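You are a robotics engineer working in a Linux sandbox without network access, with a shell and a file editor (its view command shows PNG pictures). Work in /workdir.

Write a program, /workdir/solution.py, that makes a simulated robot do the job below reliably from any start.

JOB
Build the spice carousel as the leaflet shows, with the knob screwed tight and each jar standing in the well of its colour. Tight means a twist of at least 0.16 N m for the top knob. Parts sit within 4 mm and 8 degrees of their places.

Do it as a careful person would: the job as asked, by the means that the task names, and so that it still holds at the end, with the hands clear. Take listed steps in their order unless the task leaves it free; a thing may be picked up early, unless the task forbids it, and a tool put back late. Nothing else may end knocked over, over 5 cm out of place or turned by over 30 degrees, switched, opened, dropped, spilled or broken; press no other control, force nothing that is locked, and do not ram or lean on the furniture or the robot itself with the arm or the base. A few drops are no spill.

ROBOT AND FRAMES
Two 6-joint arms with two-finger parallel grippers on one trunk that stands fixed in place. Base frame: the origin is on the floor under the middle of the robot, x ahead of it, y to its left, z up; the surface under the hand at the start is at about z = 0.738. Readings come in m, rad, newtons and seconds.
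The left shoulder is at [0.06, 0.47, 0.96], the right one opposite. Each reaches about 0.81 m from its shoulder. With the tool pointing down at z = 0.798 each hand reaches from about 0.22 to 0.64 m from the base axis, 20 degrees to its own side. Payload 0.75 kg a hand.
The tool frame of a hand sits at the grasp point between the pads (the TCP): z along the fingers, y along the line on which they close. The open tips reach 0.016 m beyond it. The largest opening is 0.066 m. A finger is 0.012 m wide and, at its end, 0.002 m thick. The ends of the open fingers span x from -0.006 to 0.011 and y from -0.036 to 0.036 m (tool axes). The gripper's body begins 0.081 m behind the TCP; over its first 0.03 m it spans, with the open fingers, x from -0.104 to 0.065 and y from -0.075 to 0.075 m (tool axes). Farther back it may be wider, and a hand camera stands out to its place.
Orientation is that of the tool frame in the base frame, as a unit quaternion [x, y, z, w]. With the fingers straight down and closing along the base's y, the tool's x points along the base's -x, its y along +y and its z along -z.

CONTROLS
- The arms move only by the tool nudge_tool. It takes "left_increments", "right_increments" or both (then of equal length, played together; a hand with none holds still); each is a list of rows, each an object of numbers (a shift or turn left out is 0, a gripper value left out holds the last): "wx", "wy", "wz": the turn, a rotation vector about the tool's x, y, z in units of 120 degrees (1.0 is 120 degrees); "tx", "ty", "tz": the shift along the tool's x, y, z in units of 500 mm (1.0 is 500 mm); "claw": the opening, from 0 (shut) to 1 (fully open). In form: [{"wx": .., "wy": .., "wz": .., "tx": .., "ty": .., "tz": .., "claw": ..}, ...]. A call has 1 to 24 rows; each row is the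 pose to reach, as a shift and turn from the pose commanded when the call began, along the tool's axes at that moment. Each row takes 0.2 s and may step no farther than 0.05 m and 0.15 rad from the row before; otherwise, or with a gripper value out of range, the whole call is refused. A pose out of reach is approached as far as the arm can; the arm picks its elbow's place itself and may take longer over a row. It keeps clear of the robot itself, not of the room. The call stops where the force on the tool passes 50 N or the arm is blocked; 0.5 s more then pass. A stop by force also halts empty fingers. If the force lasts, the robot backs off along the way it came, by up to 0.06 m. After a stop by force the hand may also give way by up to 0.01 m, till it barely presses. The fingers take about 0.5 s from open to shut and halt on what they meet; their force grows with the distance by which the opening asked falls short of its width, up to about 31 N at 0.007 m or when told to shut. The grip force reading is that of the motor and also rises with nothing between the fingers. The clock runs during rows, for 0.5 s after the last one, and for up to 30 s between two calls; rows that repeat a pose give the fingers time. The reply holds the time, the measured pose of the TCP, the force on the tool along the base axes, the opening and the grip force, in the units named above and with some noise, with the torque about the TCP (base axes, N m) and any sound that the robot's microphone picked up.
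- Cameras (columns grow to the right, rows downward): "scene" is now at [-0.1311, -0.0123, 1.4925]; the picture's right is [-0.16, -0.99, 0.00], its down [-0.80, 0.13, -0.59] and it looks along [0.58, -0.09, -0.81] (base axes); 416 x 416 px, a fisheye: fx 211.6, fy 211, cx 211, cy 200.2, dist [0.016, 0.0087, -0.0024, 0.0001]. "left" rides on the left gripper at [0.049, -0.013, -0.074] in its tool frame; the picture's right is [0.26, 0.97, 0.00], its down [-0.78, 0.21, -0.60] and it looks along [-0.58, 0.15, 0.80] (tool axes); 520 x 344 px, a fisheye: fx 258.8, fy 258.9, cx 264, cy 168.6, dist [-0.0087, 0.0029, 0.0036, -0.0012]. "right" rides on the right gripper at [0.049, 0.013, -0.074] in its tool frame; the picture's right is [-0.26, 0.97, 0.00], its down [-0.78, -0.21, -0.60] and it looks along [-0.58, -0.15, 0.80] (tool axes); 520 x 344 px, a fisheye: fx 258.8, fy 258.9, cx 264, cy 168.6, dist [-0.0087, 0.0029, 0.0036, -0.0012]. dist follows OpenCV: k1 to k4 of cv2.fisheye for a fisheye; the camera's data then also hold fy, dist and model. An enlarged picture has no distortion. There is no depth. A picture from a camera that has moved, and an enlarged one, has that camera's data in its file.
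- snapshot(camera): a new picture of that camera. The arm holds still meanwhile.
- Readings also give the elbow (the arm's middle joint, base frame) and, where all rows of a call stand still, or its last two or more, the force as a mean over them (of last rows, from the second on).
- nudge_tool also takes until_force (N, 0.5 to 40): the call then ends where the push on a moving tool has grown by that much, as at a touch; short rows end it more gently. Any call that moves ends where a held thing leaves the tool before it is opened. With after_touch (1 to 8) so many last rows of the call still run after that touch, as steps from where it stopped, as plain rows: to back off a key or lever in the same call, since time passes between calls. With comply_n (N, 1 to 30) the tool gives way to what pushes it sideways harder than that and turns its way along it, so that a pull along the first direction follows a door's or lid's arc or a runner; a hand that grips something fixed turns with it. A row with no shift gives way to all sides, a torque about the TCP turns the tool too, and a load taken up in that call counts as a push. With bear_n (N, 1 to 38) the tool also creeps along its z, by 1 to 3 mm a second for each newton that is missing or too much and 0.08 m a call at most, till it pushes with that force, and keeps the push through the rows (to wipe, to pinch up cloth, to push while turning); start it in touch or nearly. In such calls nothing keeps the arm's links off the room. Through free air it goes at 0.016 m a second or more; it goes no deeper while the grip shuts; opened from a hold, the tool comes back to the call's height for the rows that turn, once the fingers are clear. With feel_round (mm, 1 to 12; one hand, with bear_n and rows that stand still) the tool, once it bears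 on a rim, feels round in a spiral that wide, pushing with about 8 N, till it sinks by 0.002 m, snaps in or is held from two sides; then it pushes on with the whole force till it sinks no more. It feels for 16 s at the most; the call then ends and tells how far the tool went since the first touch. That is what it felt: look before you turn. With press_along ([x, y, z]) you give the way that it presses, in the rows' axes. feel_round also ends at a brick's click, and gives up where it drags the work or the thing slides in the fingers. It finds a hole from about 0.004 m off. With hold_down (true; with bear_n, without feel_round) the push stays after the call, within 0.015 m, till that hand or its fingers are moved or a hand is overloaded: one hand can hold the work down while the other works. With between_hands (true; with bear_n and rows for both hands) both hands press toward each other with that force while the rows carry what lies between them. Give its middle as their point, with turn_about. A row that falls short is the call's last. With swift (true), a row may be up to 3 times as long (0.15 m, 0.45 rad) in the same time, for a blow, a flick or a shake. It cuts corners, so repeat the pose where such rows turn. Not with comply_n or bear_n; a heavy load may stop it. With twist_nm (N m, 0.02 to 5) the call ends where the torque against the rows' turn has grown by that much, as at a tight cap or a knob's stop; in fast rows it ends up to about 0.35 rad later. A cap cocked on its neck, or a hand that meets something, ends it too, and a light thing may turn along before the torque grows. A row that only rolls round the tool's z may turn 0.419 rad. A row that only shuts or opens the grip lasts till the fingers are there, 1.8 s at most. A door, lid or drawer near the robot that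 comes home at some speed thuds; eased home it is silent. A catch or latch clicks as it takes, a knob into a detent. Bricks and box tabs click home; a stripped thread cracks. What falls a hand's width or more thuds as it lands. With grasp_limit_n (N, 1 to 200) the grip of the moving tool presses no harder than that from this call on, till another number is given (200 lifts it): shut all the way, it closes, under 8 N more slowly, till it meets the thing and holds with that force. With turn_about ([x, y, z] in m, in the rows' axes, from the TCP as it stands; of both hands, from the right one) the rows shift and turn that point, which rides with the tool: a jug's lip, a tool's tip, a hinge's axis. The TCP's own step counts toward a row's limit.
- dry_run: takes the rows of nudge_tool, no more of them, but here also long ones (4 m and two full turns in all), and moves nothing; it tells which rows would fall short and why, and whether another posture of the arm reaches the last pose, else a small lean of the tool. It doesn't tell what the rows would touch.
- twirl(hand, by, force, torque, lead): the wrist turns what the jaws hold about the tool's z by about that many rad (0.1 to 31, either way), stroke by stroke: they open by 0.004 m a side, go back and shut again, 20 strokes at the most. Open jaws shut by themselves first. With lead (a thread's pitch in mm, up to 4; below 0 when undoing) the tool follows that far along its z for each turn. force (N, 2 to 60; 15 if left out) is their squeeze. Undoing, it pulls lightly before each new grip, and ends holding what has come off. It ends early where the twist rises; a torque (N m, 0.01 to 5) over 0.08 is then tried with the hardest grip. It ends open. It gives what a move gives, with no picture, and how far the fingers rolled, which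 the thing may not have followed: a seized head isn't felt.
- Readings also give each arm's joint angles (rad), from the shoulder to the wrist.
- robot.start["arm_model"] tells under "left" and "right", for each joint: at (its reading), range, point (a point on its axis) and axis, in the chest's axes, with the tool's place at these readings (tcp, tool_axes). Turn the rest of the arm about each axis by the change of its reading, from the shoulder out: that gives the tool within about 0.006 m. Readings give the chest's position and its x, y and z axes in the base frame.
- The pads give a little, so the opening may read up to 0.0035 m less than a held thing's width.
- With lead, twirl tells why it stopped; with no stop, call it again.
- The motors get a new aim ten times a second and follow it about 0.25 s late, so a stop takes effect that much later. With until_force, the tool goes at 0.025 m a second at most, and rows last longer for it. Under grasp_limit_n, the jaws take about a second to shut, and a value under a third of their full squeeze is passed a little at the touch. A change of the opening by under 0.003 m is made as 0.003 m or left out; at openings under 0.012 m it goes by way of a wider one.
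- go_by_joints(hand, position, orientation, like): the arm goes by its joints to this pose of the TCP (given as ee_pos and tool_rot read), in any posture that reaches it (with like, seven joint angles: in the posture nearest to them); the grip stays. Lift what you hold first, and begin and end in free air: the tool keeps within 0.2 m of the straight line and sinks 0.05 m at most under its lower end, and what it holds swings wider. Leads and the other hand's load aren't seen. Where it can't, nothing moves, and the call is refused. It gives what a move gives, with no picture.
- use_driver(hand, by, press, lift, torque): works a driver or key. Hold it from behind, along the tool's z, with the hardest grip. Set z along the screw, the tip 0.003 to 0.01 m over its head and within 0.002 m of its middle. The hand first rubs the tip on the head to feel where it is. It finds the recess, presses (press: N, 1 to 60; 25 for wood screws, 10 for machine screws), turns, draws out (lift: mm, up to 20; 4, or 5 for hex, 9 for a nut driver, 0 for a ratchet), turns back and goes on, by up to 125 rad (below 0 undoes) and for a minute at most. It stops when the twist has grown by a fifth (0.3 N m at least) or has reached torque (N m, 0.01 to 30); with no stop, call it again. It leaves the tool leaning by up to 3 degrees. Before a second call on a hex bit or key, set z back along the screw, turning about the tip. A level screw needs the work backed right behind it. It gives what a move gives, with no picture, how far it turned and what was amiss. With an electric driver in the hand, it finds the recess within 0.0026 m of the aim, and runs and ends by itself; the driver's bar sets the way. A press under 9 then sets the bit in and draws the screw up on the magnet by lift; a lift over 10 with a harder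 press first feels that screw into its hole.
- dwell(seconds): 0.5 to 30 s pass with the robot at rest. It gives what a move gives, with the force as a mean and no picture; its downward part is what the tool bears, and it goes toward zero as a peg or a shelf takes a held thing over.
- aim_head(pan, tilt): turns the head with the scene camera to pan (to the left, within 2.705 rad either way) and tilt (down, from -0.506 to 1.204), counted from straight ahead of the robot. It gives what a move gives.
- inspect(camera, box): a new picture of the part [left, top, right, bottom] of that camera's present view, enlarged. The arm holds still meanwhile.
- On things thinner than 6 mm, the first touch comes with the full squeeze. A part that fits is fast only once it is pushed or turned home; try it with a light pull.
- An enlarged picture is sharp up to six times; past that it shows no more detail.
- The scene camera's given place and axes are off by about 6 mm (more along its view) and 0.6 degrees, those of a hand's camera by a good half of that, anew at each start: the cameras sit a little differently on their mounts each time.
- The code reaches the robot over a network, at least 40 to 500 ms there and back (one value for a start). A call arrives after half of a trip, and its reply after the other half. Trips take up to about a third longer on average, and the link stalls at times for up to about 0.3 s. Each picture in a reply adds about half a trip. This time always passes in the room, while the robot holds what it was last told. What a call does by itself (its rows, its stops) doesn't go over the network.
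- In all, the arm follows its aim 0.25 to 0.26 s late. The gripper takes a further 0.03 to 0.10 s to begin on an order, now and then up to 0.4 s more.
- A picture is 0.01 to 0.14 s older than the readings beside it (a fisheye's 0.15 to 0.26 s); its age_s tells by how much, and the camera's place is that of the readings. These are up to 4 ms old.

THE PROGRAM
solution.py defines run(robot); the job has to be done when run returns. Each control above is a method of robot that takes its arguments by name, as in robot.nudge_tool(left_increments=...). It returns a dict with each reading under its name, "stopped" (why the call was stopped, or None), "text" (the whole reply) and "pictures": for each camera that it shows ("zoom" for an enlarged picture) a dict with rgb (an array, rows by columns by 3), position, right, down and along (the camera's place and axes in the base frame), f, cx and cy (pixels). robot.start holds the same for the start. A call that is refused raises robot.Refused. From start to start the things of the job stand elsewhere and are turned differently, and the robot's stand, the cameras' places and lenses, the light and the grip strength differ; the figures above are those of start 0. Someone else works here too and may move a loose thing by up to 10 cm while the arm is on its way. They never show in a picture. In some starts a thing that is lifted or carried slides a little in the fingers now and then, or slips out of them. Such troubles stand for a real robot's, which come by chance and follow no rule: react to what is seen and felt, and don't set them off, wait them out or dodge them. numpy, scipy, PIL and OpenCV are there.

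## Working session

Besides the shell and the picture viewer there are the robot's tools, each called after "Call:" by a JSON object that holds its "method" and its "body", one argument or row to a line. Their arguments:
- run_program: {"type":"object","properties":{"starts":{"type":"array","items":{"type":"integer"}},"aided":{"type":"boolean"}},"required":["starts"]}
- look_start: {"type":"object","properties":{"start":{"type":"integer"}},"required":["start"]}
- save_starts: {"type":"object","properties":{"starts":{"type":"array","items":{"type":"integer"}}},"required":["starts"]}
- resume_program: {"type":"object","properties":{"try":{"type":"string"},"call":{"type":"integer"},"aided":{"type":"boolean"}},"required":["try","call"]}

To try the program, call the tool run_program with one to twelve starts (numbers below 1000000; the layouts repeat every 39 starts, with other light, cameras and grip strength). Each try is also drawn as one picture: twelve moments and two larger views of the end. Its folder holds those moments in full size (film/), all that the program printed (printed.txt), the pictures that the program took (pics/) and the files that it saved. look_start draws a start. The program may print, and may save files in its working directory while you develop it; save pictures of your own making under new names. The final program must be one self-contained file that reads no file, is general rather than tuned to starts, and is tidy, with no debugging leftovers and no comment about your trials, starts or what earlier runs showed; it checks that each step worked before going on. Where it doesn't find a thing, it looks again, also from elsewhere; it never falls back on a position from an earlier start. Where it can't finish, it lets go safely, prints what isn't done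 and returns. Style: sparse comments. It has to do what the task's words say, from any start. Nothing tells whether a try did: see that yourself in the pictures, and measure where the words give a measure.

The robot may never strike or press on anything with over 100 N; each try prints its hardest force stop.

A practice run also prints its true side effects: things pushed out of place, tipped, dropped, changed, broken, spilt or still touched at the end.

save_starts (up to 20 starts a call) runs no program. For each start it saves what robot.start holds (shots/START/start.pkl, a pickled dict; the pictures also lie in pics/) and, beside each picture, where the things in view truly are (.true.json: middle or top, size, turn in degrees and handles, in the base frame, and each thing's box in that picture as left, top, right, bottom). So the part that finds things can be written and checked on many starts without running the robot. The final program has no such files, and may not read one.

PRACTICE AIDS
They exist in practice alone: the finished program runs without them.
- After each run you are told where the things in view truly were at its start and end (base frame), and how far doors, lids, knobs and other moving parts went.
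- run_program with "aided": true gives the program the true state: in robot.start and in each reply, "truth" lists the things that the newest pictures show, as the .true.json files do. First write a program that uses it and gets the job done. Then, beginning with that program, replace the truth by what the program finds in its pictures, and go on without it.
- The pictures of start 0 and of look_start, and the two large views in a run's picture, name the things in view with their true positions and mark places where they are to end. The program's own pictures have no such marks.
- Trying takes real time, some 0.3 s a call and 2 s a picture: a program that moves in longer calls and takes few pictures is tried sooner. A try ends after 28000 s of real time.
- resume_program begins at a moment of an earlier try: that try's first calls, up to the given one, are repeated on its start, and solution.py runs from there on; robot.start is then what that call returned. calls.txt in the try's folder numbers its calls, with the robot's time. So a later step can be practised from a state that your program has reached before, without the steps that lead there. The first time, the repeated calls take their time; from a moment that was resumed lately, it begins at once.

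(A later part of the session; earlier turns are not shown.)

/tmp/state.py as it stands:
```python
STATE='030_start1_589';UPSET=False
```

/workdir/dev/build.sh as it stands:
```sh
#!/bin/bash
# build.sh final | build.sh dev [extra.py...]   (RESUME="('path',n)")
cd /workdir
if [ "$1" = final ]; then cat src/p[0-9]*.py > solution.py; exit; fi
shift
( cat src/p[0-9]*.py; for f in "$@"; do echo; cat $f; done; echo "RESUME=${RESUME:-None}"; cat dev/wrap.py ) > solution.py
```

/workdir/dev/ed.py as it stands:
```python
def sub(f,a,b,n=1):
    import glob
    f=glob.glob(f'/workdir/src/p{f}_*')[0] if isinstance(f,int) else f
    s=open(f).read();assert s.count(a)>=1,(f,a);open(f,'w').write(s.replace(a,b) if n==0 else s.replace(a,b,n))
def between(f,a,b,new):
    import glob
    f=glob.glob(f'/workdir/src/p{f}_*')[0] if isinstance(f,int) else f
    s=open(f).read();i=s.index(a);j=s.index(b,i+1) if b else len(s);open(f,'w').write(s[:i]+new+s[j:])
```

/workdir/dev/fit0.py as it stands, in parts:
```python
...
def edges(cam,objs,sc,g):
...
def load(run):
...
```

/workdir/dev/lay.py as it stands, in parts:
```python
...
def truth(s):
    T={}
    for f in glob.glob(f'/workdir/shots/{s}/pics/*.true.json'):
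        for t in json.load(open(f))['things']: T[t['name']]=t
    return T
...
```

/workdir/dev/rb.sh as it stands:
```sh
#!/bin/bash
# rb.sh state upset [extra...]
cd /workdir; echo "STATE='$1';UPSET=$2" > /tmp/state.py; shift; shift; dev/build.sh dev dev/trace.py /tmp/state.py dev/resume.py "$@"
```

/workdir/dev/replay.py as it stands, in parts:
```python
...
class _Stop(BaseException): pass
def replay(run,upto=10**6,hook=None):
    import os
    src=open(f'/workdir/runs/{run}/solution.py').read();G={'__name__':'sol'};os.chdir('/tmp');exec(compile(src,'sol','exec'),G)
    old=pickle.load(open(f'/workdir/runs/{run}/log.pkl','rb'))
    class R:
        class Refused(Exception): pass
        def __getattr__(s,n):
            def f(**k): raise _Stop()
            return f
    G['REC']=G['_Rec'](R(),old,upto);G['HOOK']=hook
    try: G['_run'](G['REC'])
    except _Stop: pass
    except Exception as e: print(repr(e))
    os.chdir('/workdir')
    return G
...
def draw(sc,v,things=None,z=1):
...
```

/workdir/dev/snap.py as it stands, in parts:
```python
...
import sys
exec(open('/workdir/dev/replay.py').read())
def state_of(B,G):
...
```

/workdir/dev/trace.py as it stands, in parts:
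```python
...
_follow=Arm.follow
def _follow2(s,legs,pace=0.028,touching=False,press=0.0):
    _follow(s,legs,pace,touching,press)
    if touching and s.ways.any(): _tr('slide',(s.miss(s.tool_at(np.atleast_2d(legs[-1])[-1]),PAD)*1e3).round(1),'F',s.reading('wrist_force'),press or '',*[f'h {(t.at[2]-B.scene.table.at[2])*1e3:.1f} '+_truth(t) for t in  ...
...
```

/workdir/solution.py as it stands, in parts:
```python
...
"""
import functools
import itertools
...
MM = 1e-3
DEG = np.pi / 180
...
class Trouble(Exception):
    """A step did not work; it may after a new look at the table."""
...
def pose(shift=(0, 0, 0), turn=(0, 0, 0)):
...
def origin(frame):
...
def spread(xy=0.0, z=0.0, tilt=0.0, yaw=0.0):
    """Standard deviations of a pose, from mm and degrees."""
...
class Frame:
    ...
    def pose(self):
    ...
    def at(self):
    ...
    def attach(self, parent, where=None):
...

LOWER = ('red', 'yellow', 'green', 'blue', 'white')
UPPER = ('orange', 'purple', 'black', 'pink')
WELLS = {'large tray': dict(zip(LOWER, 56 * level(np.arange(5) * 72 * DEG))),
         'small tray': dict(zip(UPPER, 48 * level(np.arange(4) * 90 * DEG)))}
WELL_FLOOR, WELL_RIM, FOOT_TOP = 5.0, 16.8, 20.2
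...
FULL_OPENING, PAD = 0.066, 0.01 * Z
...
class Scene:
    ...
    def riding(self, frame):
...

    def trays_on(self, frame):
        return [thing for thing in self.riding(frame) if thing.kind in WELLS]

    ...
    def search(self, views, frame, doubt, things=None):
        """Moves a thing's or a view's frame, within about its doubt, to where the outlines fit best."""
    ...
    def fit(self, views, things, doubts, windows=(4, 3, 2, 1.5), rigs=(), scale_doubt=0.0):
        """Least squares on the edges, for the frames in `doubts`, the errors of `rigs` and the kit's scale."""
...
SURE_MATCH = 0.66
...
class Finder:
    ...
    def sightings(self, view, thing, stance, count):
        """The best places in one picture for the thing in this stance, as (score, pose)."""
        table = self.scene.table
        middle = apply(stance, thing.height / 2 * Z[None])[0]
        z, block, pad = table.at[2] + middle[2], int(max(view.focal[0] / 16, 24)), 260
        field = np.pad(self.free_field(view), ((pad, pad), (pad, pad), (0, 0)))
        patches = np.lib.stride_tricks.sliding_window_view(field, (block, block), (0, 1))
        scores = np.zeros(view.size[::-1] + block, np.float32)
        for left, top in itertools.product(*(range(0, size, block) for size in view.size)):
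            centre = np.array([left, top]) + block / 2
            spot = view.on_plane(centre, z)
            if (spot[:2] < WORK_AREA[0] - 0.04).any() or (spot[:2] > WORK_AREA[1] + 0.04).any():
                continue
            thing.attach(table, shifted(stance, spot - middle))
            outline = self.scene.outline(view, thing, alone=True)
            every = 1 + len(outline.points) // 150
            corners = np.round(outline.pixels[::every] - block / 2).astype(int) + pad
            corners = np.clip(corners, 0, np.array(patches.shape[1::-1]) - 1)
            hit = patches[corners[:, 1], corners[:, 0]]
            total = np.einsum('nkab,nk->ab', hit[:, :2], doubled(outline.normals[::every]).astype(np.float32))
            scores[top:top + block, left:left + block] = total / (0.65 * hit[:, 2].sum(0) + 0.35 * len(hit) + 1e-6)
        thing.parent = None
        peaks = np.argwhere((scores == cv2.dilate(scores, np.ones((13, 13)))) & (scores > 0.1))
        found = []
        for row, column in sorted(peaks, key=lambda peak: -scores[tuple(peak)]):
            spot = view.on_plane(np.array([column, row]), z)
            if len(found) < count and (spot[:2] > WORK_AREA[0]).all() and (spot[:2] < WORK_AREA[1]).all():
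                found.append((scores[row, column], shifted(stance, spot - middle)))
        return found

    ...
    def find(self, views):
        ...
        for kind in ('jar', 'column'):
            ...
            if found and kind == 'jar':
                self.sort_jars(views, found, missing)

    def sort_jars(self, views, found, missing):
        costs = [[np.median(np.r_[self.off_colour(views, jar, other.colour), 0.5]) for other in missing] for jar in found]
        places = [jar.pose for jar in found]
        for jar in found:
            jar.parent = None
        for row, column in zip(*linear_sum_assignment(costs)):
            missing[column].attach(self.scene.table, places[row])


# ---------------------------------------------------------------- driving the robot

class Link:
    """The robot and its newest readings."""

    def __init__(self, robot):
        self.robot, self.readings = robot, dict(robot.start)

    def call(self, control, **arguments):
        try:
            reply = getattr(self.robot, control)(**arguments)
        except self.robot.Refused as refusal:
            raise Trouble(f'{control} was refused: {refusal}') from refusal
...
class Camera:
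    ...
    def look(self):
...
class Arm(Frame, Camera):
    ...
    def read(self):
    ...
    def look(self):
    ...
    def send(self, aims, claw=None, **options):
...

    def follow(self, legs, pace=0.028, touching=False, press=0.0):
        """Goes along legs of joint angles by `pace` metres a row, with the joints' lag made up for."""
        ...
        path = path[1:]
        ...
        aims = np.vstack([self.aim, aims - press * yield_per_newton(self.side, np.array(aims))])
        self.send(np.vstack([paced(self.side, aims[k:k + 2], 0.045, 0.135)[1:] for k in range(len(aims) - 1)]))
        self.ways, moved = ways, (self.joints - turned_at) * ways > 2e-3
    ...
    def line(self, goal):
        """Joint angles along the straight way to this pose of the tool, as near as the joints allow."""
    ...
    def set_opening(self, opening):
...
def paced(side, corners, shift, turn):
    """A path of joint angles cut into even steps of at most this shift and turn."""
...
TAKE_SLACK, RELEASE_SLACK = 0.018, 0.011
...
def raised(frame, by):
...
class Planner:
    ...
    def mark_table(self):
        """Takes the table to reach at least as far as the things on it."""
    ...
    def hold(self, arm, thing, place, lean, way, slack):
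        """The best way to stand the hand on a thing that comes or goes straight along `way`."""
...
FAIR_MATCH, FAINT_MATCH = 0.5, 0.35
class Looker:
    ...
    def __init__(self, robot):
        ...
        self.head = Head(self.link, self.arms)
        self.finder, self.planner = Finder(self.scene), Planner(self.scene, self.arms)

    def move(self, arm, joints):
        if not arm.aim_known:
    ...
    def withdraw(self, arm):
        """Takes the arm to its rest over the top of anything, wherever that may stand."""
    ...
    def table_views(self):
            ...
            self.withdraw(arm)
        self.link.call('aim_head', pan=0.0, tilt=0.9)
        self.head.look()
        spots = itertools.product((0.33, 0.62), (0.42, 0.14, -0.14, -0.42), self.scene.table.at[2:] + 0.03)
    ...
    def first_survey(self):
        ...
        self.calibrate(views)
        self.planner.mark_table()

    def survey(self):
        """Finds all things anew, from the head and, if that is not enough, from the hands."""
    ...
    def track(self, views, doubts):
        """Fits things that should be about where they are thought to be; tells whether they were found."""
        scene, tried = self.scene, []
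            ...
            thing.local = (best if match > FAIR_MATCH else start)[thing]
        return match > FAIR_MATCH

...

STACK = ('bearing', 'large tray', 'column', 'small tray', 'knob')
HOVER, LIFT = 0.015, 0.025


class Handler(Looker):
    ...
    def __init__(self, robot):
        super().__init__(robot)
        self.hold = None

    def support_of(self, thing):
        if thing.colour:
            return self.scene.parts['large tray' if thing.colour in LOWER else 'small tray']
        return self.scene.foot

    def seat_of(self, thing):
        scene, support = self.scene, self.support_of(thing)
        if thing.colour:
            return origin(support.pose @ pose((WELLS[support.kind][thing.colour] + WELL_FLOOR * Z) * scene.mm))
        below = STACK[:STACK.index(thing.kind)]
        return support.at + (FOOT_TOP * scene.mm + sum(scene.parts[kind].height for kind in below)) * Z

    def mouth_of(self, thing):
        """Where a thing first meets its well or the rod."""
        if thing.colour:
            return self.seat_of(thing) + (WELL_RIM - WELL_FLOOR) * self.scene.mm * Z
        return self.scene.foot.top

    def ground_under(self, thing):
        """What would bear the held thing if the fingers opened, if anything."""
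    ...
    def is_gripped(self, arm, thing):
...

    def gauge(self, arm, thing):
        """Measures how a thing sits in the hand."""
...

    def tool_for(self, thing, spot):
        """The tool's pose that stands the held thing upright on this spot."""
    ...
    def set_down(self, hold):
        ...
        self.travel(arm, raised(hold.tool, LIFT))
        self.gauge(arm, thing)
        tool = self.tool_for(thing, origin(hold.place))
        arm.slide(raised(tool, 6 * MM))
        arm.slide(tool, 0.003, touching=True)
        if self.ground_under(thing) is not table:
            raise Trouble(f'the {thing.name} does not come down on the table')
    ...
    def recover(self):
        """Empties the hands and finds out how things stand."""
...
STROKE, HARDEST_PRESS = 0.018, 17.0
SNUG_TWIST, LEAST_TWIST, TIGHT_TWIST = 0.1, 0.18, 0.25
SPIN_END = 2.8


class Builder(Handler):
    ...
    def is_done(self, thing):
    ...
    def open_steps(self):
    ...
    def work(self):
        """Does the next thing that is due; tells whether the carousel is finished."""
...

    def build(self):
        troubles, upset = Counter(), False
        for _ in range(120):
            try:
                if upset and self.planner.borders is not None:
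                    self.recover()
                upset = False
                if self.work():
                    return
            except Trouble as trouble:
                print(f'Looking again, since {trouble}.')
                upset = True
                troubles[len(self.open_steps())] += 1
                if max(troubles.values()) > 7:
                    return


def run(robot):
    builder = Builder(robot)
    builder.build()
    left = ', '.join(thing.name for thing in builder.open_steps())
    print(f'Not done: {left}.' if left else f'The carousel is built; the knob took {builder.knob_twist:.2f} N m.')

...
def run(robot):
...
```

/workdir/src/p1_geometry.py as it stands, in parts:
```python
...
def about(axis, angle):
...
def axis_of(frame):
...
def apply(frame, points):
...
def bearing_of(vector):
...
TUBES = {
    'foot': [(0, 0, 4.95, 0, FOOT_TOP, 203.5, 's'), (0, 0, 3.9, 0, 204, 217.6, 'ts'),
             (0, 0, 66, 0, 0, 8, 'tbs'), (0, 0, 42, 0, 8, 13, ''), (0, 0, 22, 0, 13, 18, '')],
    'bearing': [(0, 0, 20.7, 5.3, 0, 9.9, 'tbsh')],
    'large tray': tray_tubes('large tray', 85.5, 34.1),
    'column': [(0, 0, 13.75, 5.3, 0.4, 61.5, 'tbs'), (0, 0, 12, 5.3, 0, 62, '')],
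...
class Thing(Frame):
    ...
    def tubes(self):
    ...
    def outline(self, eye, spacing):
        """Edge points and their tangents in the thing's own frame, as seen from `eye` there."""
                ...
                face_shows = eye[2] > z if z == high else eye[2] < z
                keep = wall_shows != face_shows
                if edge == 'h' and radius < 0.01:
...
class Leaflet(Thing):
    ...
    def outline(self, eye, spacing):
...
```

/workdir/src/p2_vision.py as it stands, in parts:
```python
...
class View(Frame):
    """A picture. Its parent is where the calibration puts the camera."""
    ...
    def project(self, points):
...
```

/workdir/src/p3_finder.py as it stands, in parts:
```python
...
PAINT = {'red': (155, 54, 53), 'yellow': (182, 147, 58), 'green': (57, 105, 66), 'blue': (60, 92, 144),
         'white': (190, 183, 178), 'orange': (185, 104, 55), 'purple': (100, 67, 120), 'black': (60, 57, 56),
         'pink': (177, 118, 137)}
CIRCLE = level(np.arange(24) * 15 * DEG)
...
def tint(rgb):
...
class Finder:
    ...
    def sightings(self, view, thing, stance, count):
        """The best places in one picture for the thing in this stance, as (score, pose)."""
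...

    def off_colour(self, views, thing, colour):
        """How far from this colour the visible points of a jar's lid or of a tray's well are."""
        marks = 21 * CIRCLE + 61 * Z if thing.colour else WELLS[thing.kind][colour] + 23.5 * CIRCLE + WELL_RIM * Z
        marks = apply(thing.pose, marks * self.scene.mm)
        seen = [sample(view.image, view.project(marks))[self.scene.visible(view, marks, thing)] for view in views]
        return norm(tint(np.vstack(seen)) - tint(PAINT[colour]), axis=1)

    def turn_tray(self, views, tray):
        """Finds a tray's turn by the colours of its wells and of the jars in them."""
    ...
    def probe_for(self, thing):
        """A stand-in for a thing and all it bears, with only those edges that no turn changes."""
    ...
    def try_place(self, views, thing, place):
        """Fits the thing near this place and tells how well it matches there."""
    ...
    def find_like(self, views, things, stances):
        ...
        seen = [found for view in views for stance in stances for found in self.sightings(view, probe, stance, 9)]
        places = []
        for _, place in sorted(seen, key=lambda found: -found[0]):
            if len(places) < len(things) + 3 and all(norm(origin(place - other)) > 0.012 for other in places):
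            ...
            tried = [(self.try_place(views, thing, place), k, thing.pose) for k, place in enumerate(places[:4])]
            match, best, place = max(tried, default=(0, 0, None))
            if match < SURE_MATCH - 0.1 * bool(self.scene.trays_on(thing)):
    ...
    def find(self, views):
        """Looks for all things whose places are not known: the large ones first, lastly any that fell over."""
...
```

```bash
cd /workdir && cat > /tmp/e.py <<'EOF'
exec(open('/workdir/dev/ed.py').read())
import re
sub(7,'0.1, 0.18, 0.25','0.1, 0.19, 0.27')
sub(1,'import functools','import contextlib\nimport functools')
# seats move to the scene
between(7,'    def support_of(','    def ground_under(','')
sub(7,"STACK = ('bearing', 'large tray', 'column', 'small tray', 'knob')\n",'')
sub(1,"LOWER = (","STACK = ('bearing', 'large tray', 'column', 'small tray', 'knob')\nLOWER = (")
for n in('support_of','seat_of','mouth_of'): sub(7,f'self.{n}(',f'self.scene.{n}(',0)
sub(2,'    def trays_on(','''    def support_of(self, thing):
        if thing.colour:
            return self.parts['large tray' if thing.colour in LOWER else 'small tray']
        return self.foot

    def seat_of(self, thing):
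        support = self.support_of(thing)
        if thing.colour:
            return origin(support.pose @ pose((WELLS[support.kind][thing.colour] + WELL_FLOOR * Z) * self.mm))
        below = STACK[:STACK.index(thing.kind)]
        return support.at + (FOOT_TOP * self.mm + sum(self.parts[kind].height for kind in below)) * Z

    def mouth_of(self, thing):
        """Where a thing first meets its well or the rod."""
        if thing.colour:
            return self.seat_of(thing) + (WELL_RIM - WELL_FLOOR) * self.mm * Z
        return self.foot.top

    def trays_on(''')
between(7,'    def gauge(','    def tool_for(','''    def gauge(self, arm, thing, least=FAIR_MATCH):
        """Measures how a thing sits in the hand, also if it has slid or swung between the pads."""
        scene, views = self.scene, [arm.look()]
        if not self.is_gripped(arm, thing):
            raise Trouble(f'the {thing.name} has left the hand')
        doubt = spread(1.5, 1.5, 2, 2) if thing.kind in WELLS else spread(1.5, 1, 0.1 if thing.kind == 'knob' else 1)
        match, place = self.track(views, {thing: doubt}), thing.pose
        if match < SURE_MATCH:
            thing.attach(Frame(arm, pose(PAD)))
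            slid = self.track(views, {thing.parent: PAD_SLIP, thing: doubt / 3})
            thing.attach(arm, thing.pose if slid > match + 0.1 else place)
            if max(match, slid) < least:
                raise Trouble(f'the {thing.name} does not sit well in the hand')
        return views

''')
sub(7,'HOVER, LIFT = 0.015, 0.025','HOVER, LIFT = 0.015, 0.025\nPAD_SLIP = np.array([3 * MM, 0, 3 * MM, 0, 8 * DEG, 0])')
sub(6,'tells whether they were found."""','returns their match, or 0 if lost."""')
sub(6,'        return match > FAIR_MATCH','        return match * (match > FAIR_MATCH)')
sub(7,'''        self.gauge(arm, thing)
        tool = self.tool_for(thing, origin(hold.place))''','''        self.gauge(arm, thing, least=0)
        tool = self.tool_for(thing, origin(hold.place))''')
sub(7,'        if self.ground_under(thing) is not table:','        if thing.at[2] > table.at[2] + 8 * MM:')
# finder: things on their way into place
sub(3,'''                self.sort_jars(views, found, missing)
''','''                self.sort_jars(views, found, missing)
        for thing in self.scene.kit[1:]:
            if not thing.parent and self.scene.support_of(thing) in self.scene.riding(self.scene.foot):
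                self.find_at_place(views, thing)

    def find_at_place(self, views, thing):
        """Looks for a thing that has come to rest on the rod, or in or on its well."""
        scene = self.scene
        support, seat, mouth = scene.support_of(thing), scene.seat_of(thing), scene.mouth_of(thing)

        def match_at(place):
            thing.attach(support, place)
            match, share = scene.match(views, [thing])
            return match * (share > 0.3)

        places = pose(np.linspace(seat, mouth, 2 + int(norm(mouth - seat) / (2 * MM))))
        if match_at(max(places, key=match_at)) < SURE_MATCH:
            doubt = spread(6, 5, 12) if thing.colour else spread(z=2)
            scene.search(views, thing, doubt)
            scene.fit(views, [thing], {thing: doubt / 3})
        if match_at(thing.pose) < SURE_MATCH:
            thing.parent = None
''')
# head pans
sub(6,"        self.link.call('aim_head', pan=0.0, tilt=0.9)\n",'')
sub(6,'''            thing.parent = None
        views = self.table_views()
''','''            thing.parent = None
        self.link.call('aim_head', pan=next(self.pans), tilt=0.9)
        views = self.table_views()
''')
sub(6,'''Planner(self.scene, self.arms)
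''','''Planner(self.scene, self.arms)
        self.pans = itertools.cycle((0.0, 0.1, -0.1, 0.25, -0.25))
''')
sub(6,'''        self.planner.mark_table()
''','''        if not all(thing.known for thing in scene.kit):
            self.survey()
        self.planner.mark_table()
''')
# giving up
sub(4,'touching=False, press=0.0):','touching=False, press=0.0, **options):')
sub(4,'''        self.send(np.vstack([paced(self.side, aims[k:k + 2], 0.045, 0.135)[1:] for k in range(len(aims) - 1)]))''','''        aims = [paced(self.side, aims[k:k + 2], 0.045, 0.135)[1:] for k in range(len(aims) - 1)]
        self.send(np.vstack(aims), **options)''')
sub('dev/trace.py','''touching=False,press=0.0):
    _follow(s,legs,pace,touching,press)''','''touching=False,press=0.0,**k):
    _follow(s,legs,pace,touching,press,**k)''')
sub(7,'''        self.hold = None


# ---''','''        self.hold = None

    def stand_down(self):
        """Lowers what is still held till something bears it, lets go and takes the hands away."""
        for arm in self.arms:
            if self.scene.riding(arm):
                with contextlib.suppress(Trouble):
                    down = raised(arm.pose, self.scene.table.at[2] + 0.018 - arm.at[2])
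                    arm.follow([arm.line(down)], 0.008, True, until_force=15)
            with contextlib.suppress(Trouble):
                arm.set_opening(arm.opening + RELEASE_SLACK)
                self.withdraw(arm)


# ---''')
sub(7,'''    builder.build()
''','''    builder.build()
    builder.stand_down()
''')
between(7,'    def build(self):','\n\ndef run(','''    def build(self):
        troubles, upset = Counter(), False
        for _ in range(120):
            try:
                if upset and self.planner.borders is not None:
                    self.recover()
                upset = False
                if max(troubles.values(), default=0) > PATIENCE or self.work():
                    return
            except (Trouble, ValueError) as trouble:
                print(f'Looking again, since {trouble}.')
                upset = True
                troubles[len(self.open_steps())] += 1
                if max(troubles.values()) > PATIENCE + 2:
                    return
''')
sub(7,'SPIN_END = 2.8\n','SPIN_END = 2.8\nPATIENCE = 7\n')
EOF
python3 /tmp/e.py; cat > dev/stopn.py <<'EOF'
# stop after MAXT troubles or when the thing UNTIL is done
_rec=Builder.recover;_NT=[0]
def _rec2(s):
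    _NT[0]+=1
    if _NT[0]>MAXT: raise RuntimeError('trouble')
    _rec(s)
Builder.recover=_rec2
_w=Builder.work
def _w2(s):
    if any(t.name==UNTIL and s.is_done(t) for t in s.steps): raise RuntimeError('until')
    return _w(s)
Builder.work=_w2
EOF
echo "MAXT=2;UNTIL='red jar'" > /tmp/o.py; dev/rb.sh 029_start0_456 True /tmp/o.py dev/stopn.py; python3 -c "import ast;ast.parse(open('solution.py').read())"
```

```text
(no output)
```

Call:
{"method": "resume_program", "body": {
  "try": "029_start0",
  "call": 456,
  "aided": true
}}

```text
start 0: the program ran to its end; ended at 877 s after 65 calls; force stops 0; side effects: none; picture: runs/035_start0/film.png
truly, at the start (base frame, m): carousel foot middle [0.467, -0.098, 0.85], turned -1.0 degrees; thrust bearing middle [0.664, -0.144, 0.743], turned -122.0 degrees; wooden column middle [0.458, -0.339, 0.77], turned 70.0 degrees; paprika jar middle [0.287, 0.285, 0.773], turned -64.0 degrees; turmeric jar middle [0.366, -0.416, 0.773], turned -15.0 degrees; oregano jar middle [0.454, 0.275, 0.773], turned 34.0 degrees; cumin jar middle [0.438, -0.263, 0.773], turned 155.0 degrees; ginger jar middle [0.325, -0.12, 0.773], turned 64.0 degrees; large carousel tray middle [0.471, 0.108, 0.756], turned -84.0 degrees; cayenne jar middle [0.518, -0.293, 0.773], turned -88.0 degrees; sumac jar middle [0.59, -0.031, 0.773], turned 81.0 degrees; cloves jar middle [0.299, -0.026, 0.773], turned 138.0 degrees; nutmeg jar middle [0.308, 0.138, 0.773], turned -50.0 degrees; small carousel tray middle [0.536, -0.483, 0.778], turned 25.0 degrees; top knob middle [0.318, -0.233, 0.749], turned 163.0 degrees
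truly, at the end (base frame, m): carousel foot middle [0.344, -0.05, 0.85], turned -14.0 degrees; wooden column middle [0.458, -0.339, 0.77], turned 70.0 degrees; paprika jar middle [0.288, -0.031, 0.808], turned 8.0 degrees; turmeric jar middle [0.366, -0.416, 0.773], turned -15.0 degrees; oregano jar middle [0.454, 0.275, 0.773], turned 34.0 degrees; cumin jar middle [0.438, -0.263, 0.773], turned 155.0 degrees; ginger jar middle [0.625, -0.257, 0.773], turned 34.0 degrees; large carousel tray middle [0.344, -0.05, 0.787], turned -108.0 degrees; cayenne jar middle [0.518, -0.293, 0.773], turned -88.0 degrees; sumac jar middle [0.59, -0.031, 0.773], turned 81.0 degrees; cloves jar middle [0.647, 0.138, 0.773], turned 168.0 degrees; nutmeg jar middle [0.308, 0.138, 0.773], turned -50.0 degrees; small carousel tray middle [0.536, -0.483, 0.778], turned 25.0 degrees; top knob middle [0.318, -0.233, 0.749], turned 163.0 degrees
Looking again, since resumed.
[('build', 1801), ('_w2', 1932)] RuntimeError('until')
calls 65 cpu 32
```

```bash
cd /workdir; cat > dev/tr.sh <<'EOF'
#!/bin/bash
# tr.sh run [from] [to]
awk -v a=${2:-0} -v b=${3:-99999} '$1>=a && $1<=b' /workdir/runs/$1*/trace.txt | grep -v 'track s ok' | sed 's/large tray/LT/g;s/small tray/ST/g;s/ tilt 0.0//g;s/ yaw -\?0.0//g;s/ jar//g' | cut -c1-${W:-150}
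EOF
chmod +x dev/tr.sh; dev/tr.sh 035 | head -60
```

```text
0 recover
3  slide [-0.5 0.2 2.6] F [2.4 0.2 -4.]
3  survey
13   review foo 0.66/2.6 bea 0.00/0.0 lar 0.66/1.9 col 0.98/3.2 sma 0.75/1.8 kno 0.92/2.0 yel 0.88/1.7 gre 0.92/4.0 blu 0.95/4.0 whi 0.96/2.5 ora 0.95
13   MISSING red
31 bring red
31  grip red left lean 64 at [0.312, 0.257, 0.758] cost 1.6
37   track l ok m 0.83 sh 1.0 ; red [-1.5 -1.4 0.] yaw 1.1 tilt 90.0 h 21.2 |T [3.9 -1.8 -2.1] 90
38   settle 1 [-2.2 0.6 -3.7]
40   track l ok m 0.82 sh 1.0 ; red [0.7 -0.1 0.] yaw -0.5 tilt 90.0 h 21.2 |T [4.4 -2.1 -2.1] 90
41   settle 1 [-0.9 0. -0.2]
42   shut 0.042 30.7
45  track l ok m 0.89 sh 0.6 ; red [-0.2 1. 2.] tilt 91.5 h 47.9 |T [3.8 -0.9 -0.4] 90
45  insert red left lean 64 at [0.291, -0.035, 0.774] cost 0.9
51   track l ok m 0.88 sh 0.6 ; red [-0.6 0.5 0.1] tilt 1.7 h 62.1 |T [0.8 -2. -1.7] 0
51   track l ok m 0.82 sh 0.4 ; foot [-0.3 -0.9 0.] h 0.0 |T [0.9 -2.8 -2.2] 0 ; LT [-0.3 -0.9 0.] yaw -0.4 h 31.9 |T [0.9 -1.8 -0.1] 0
57   settle 5 [0.1 -0.3 0.2]
58   slide [0.8 1.6 -0.8] F [-2.4 8.6 3.1] h 36.8 |T [0.8 -1.8 -1.] 1
65  track l+s ok m 0.64 sh 3.4 ; foot [1.7 0.8 -0.] h 0.0 |T [2.6 -2. -2.2] 0 ; LT [1.7 0.8 -0.] yaw -0.7 h 31.9 |T [2.6 -2. -1.1] 2 ; red [1.7 1.5 -0
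```

```bash
cd /workdir && cat > /tmp/v.py <<'EOF'
exec(open('/workdir/dev/replay.py').read())
V=[]
def hook(s,views,doubts):
    if len(views)==8: V[:]=views
G=replay('035_start0',13,hook);globals().update({k:v for k,v in G.items() if k not in('draw','replay')})
sc=B.scene;f=B.finder;t=sc.jars['red'];import time
t0=time.time()
st=about(Z, bearing_of(CIRCLE)) @ pose(TUBES['jar'][0][2] * sc.mm * Z, np.pi / 2 * Y)
pr=f.probe_for(t)
seen=sorted([(a,b,i) for i,v in enumerate(V) for s in st for a,b in f.sightings(v,pr,s,9)],key=lambda x:-x[0]);print(time.time()-t0)
ims=[]
for a,b,i in seen[:8]:
    m=f.try_place(V,t,b);print(round(a,2),i,t.middle,bearing_of(axis_of(t.pose))/DEG,m,np.median(f.off_colour(V,t,'red')))
    x,y=(V[i].project(t.middle)*2).astype(int);ims.append(np.pad(draw(sc,V[i],[t],2),((150,150),(150,150),(0,0)))[y:y+300,x:x+300])
cv2.imwrite('/tmp/m.png',np.vstack([np.hstack(ims[:4]),np.hstack(ims[4:])]))
EOF
python3 /tmp/v.py
```

```text
Looking again, since resumed.
15.325184345245361
0.46 2 [ 0.4  -0.26  0.76] 9.378817771044623 0.0 0.5957018966323082
0.46 1 [0.26 0.12 0.76] 16.503808695486903 0.5915422604644557 0.4612581579472488
0.45 1 [0.28 0.13 0.76] 16.662188543008437 0.0 0.4706106384944023
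0.44 1 [ 0.59 -0.03  0.76] 179.66864939302104 0.0 0.5737507375639898
0.44 3 [ 0.39 -0.26  0.76] 17.989195820493148 0.0 0.6049336601456545
0.44 3 [ 0.46 -0.48  0.76] -90.64784395042052 0.0 0.4444964206672336
0.44 3 [ 0.4  -0.27  0.76] 25.282408733259704 0.0 0.605613678672699
0.43 2 [ 0.38 -0.27  0.76] 16.995393912645426 0.49021149393755126 0.7404982956305592
```

View /tmp/m.png

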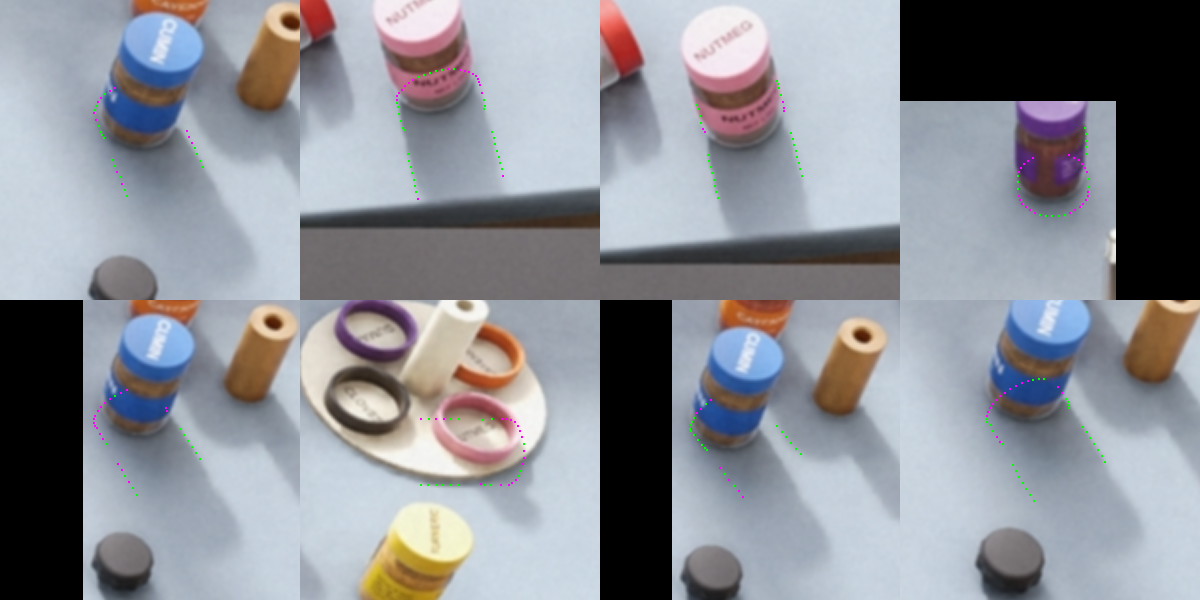

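```bash
cd /workdir && cat > /tmp/v.py <<'EOF'
exec(open('/workdir/dev/replay.py').read())
V=[]
def hook(s,views,doubts):
    if len(views)==8: V[:]=views
G=replay('035_start0',13,hook);globals().update({k:v for k,v in G.items() if k not in('draw','replay')})
sc=B.scene;f=B.finder;t=sc.jars['red'];import time
st=about(Z, bearing_of(CIRCLE)) @ pose(TUBES['jar'][0][2] * sc.mm * Z, np.pi / 2 * Y)
ef=View.edge_field;ims=[]
for blur,e in ((1,''),(1,'b'),(2,'b'),(1.5,'bs')):
  View.edge_field=lambda s,b:ef(s,blur if b==1.0 else b)
  t.edges[2]=e;pr=f.probe_for(t)
  seen=sorted([(a,b,i) for i,v in enumerate(V) for s in st for a,b in f.sightings(v,pr,s,9)],key=lambda x:-x[0])
  print(blur,e,'top',seen[0][0])
  for k,(a,b,i) in [(k,x) for k,x in enumerate(seen) if norm((origin(x[1])+0.034*axis_of(x[1]))[:2]-[.330,.227])<0.015][:3]:
    m=f.try_place(V,t,b);print(k,round(a,2),i,t.middle,round(bearing_of(axis_of(t.pose))/DEG),round(m,2),np.median(f.off_colour(V,t,'red')).round(2))
    x,y=(V[i].project(t.middle)*2).astype(int);ims.append(np.pad(draw(sc,V[i],[t],2),((100,100),(100,100),(0,0)))[y:y+200,x:x+200]);t.parent=None
cv2.imwrite('/tmp/m.png',np.vstack([np.hstack(ims[:6]),np.hstack(ims[6:])]))
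EOF
python3 /tmp/v.py
```

```text
Looking again, since resumed.
1  top 0.46117172
22 0.4 1 [0.33 0.23 0.76] -57 0.81 0.2
104 0.35 1 [0.32 0.24 0.76] -56 0.71 0.56
285 0.29 1 [0.34 0.24 0.76] -167 0.46 0.17
1 b top 0.41311762
21 0.36 1 [0.33 0.23 0.76] -59 0.78 0.26
40 0.34 0 [0.33 0.23 0.76] -59 0.78 0.27
57 0.33 1 [0.32 0.22 0.76] 103 0.42 0.32
2 b top 0.38169345
78 0.27 1 [0.32 0.22 0.76] 103 0.42 0.32
82 0.27 1 [0.33 0.23 0.76] -59 0.78 0.26
135 0.25 1 [0.32 0.22 0.76] -74 0.44 0.11
1.5 bs top 0.40927166
53 0.3 1 [0.33 0.23 0.76] -59 0.75 0.27
83 0.28 1 [0.32 0.22 0.76] 104 0.48 0.3
98 0.28 0 [0.33 0.23 0.76] -59 0.74 0.27
```

View /tmp/m.png

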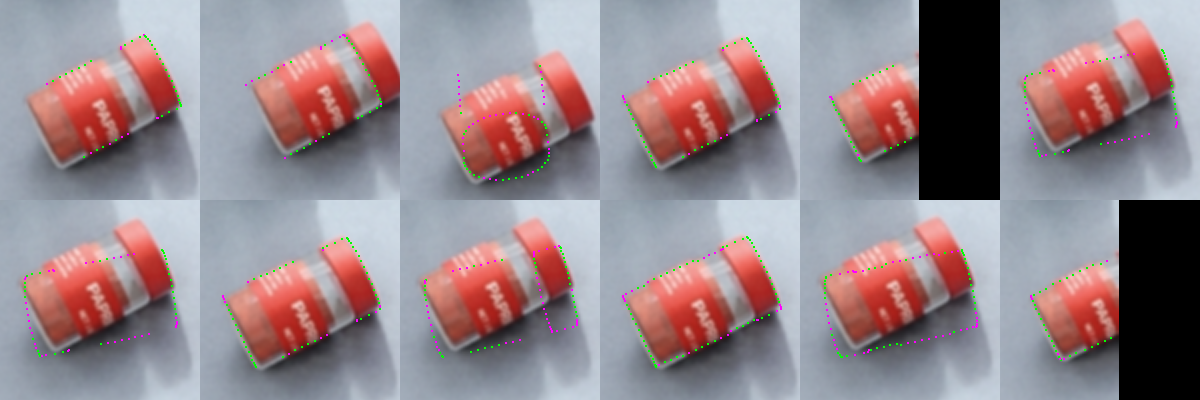

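```bash
cd /workdir && cat > /tmp/e.py <<'EOF'
exec(open('/workdir/dev/ed.py').read())
sub(1,"keep = wall_shows != face_shows","keep = wall_shows | face_shows if edge == 'b' else wall_shows != face_shows")
sub(3,"'pink': (177, 118, 137)}","'pink': (177, 118, 137), 'wood': (160, 118, 72)}")
between(3,'    def off_colour(','        seen = [sample','''    def off_colour(self, views, thing, colour):
        """How far from this colour the visible points of a tray's well, or round another thing's grip, are."""
        if thing.kind in WELLS:
            marks = (WELLS[thing.kind][colour] + 23.5 * CIRCLE + WELL_RIM * Z) * self.scene.mm
        else:
            marks = thing.grip_width / 2 * CIRCLE + thing.tubes[0, 4:].mean() * Z
        marks = apply(thing.pose, marks)
''')
sub(3,'    def turn_tray(','''    def stain(self, views, probe, place, things):
        """How unlike in colour to all these things is what lies at a place; shadows have much the same outline."""
        probe.attach(self.scene.table, place)
        if not probe.lying:
            return 0.0
        return max(min(np.median(np.r_[self.off_colour(views, probe, thing.colour or 'wood'), 1]) for thing in things) - 0.22, 0)

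    def turn_tray(''')
between(3,'        places = []\n','            match, best, place','''        seen = sorted(seen, key=lambda found: -found[0])[:200]
        places, spare = [], 3 + len(stances) // 3
        for _, place in sorted(seen, key=lambda found: self.stain(views, probe, found[1], things) - found[0]):
            if len(places) < len(things) + spare and all(norm(origin(place - other)) > 0.012 for other in places):
                places.append(place)
        found = []
        for thing in things:
            tried = [(self.try_place(views, thing, place) - self.stain(views, probe, thing.pose, things), k, thing.pose)
                     for k, place in enumerate(places[:1 + spare])]
''')
EOF
python3 /tmp/e.py; cat > dev/live.py <<'EOF'
# replay a run, then swap in the present source: G=live(run,upto,hook)
exec(open('/workdir/dev/replay.py').read())
import glob
def live(run,upto,hook=None):
    G=replay(run,upto,hook);N={'__name__':'new'};exec(compile(''.join(open(f).read() for f in sorted(glob.glob('/workdir/src/p*.py'))),'new','exec'),N)
    import gc
    for o in gc.get_objects():
        c=type(o)
        if c.__module__=='sol' and c.__name__ in N and not isinstance(o,(tuple,BaseException)): o.__class__=N[c.__name__]
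    globals().update({k:v for k,v in N.items() if k!='__name__'});globals().update(B=G['B'],REC=G['REC']);return G
EOF
cat > /tmp/v.py <<'EOF'
exec(open('/workdir/dev/live.py').read())
V=[]
def hook(s,views,doubts):
    if len(views)==8: V[:]=views
G=live('035_start0',13,hook)
sc=B.scene;f=B.finder;t=sc.jars['red'];import time
t0=time.time();f.find(V);print(time.time()-t0,t.known,t.middle,sc.match(V,[t]),np.median(f.off_colour(V,sc.parts['column'],'wood')))
import json
from PIL import Image
o=[]
for k in range(39):
    fs=glob.glob(f'shots/{k}/pics/*scene.png')
    if not fs: continue
    im=np.array(Image.open(fs[0]).convert('RGB'));T=json.load(open(fs[0].replace('.png','.true.json')))
    T=T if isinstance(T,list) else T['things']
    for e in T:
        if 'column' in e['name']:
            b=[v for kk,v in e.items() if 'box' in kk][0];o.append(im[int((b[1]+b[3])/2)+1,int((b[0]+b[2])/2)].tolist())
print(o)
EOF
python3 /tmp/v.py
```

```text
Looking again, since resumed.
19.72768783569336 True [0.33 0.23 0.76] (np.float64(0.8134631147250486), np.float64(0.96704021094265)) 0.07216542648444343Traceback (most recent call last):
  File "/tmp/v.py", line 18, in <module>
    b=[v for kk,v in e.items() if 'box' in kk][0];o.append(im[int((b[1]+b[3])/2)+1,int((b[0]+b[2])/2)].tolist())
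      ~~~~~~~~~~~~~~~~~~~~~~~~~~~~~~~~~~~~~~~~^^^
IndexError: list index out of range
```

```bash
cd /workdir && cat > /tmp/v.py <<'EOF'
import json,glob,numpy as np
from PIL import Image
exec(''.join(open(f).read() for f in sorted(glob.glob('/workdir/src/p*.py'))))
o=[]
for k in range(39):
    fs=glob.glob(f'shots/{k}/pics/*scene.png')
    if not fs: continue
    im=np.array(Image.open(fs[0]).convert('RGB'));T=json.load(open(fs[0].replace('.png','.true.json')))
    T=T if isinstance(T,list) else T['things']
    for e in T:
        if 'column' in e['name']:
            b=[v for kk,v in e.items() if isinstance(v,list) and len(v)==4][0];o.append(im[int((b[1]+b[3])/2)+1,int((b[0]+b[2])/2)].tolist())
print(np.median(o,0),np.sort(norm(tint(o)-tint(PAINT['wood']),axis=1)).round(2))
EOF
python3 /tmp/v.py; echo "MAXT=5;UNTIL=''" > /tmp/o.py; dev/build.sh dev dev/trace.py /tmp/o.py dev/stopn.py; df -h /workdir | tail -1; du -sh runs
```

```text
/dev/vda        252G  3.3G   78G   5% /
1.9G	runs
Traceback (most recent call last):
  File "/tmp/v.py", line 12, in <module>
    b=[v for kk,v in e.items() if isinstance(v,list) and len(v)==4][0];o.append(im[int((b[1]+b[3])/2)+1,int((b[0]+b[2])/2)].tolist())
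      ~~~~~~~~~~~~~~~~~~~~~~~~~~~~~~~~~~~~~~~~~~~~~~~~~~~~~~~~~~~~~^^^
IndexError: list index out of range
```

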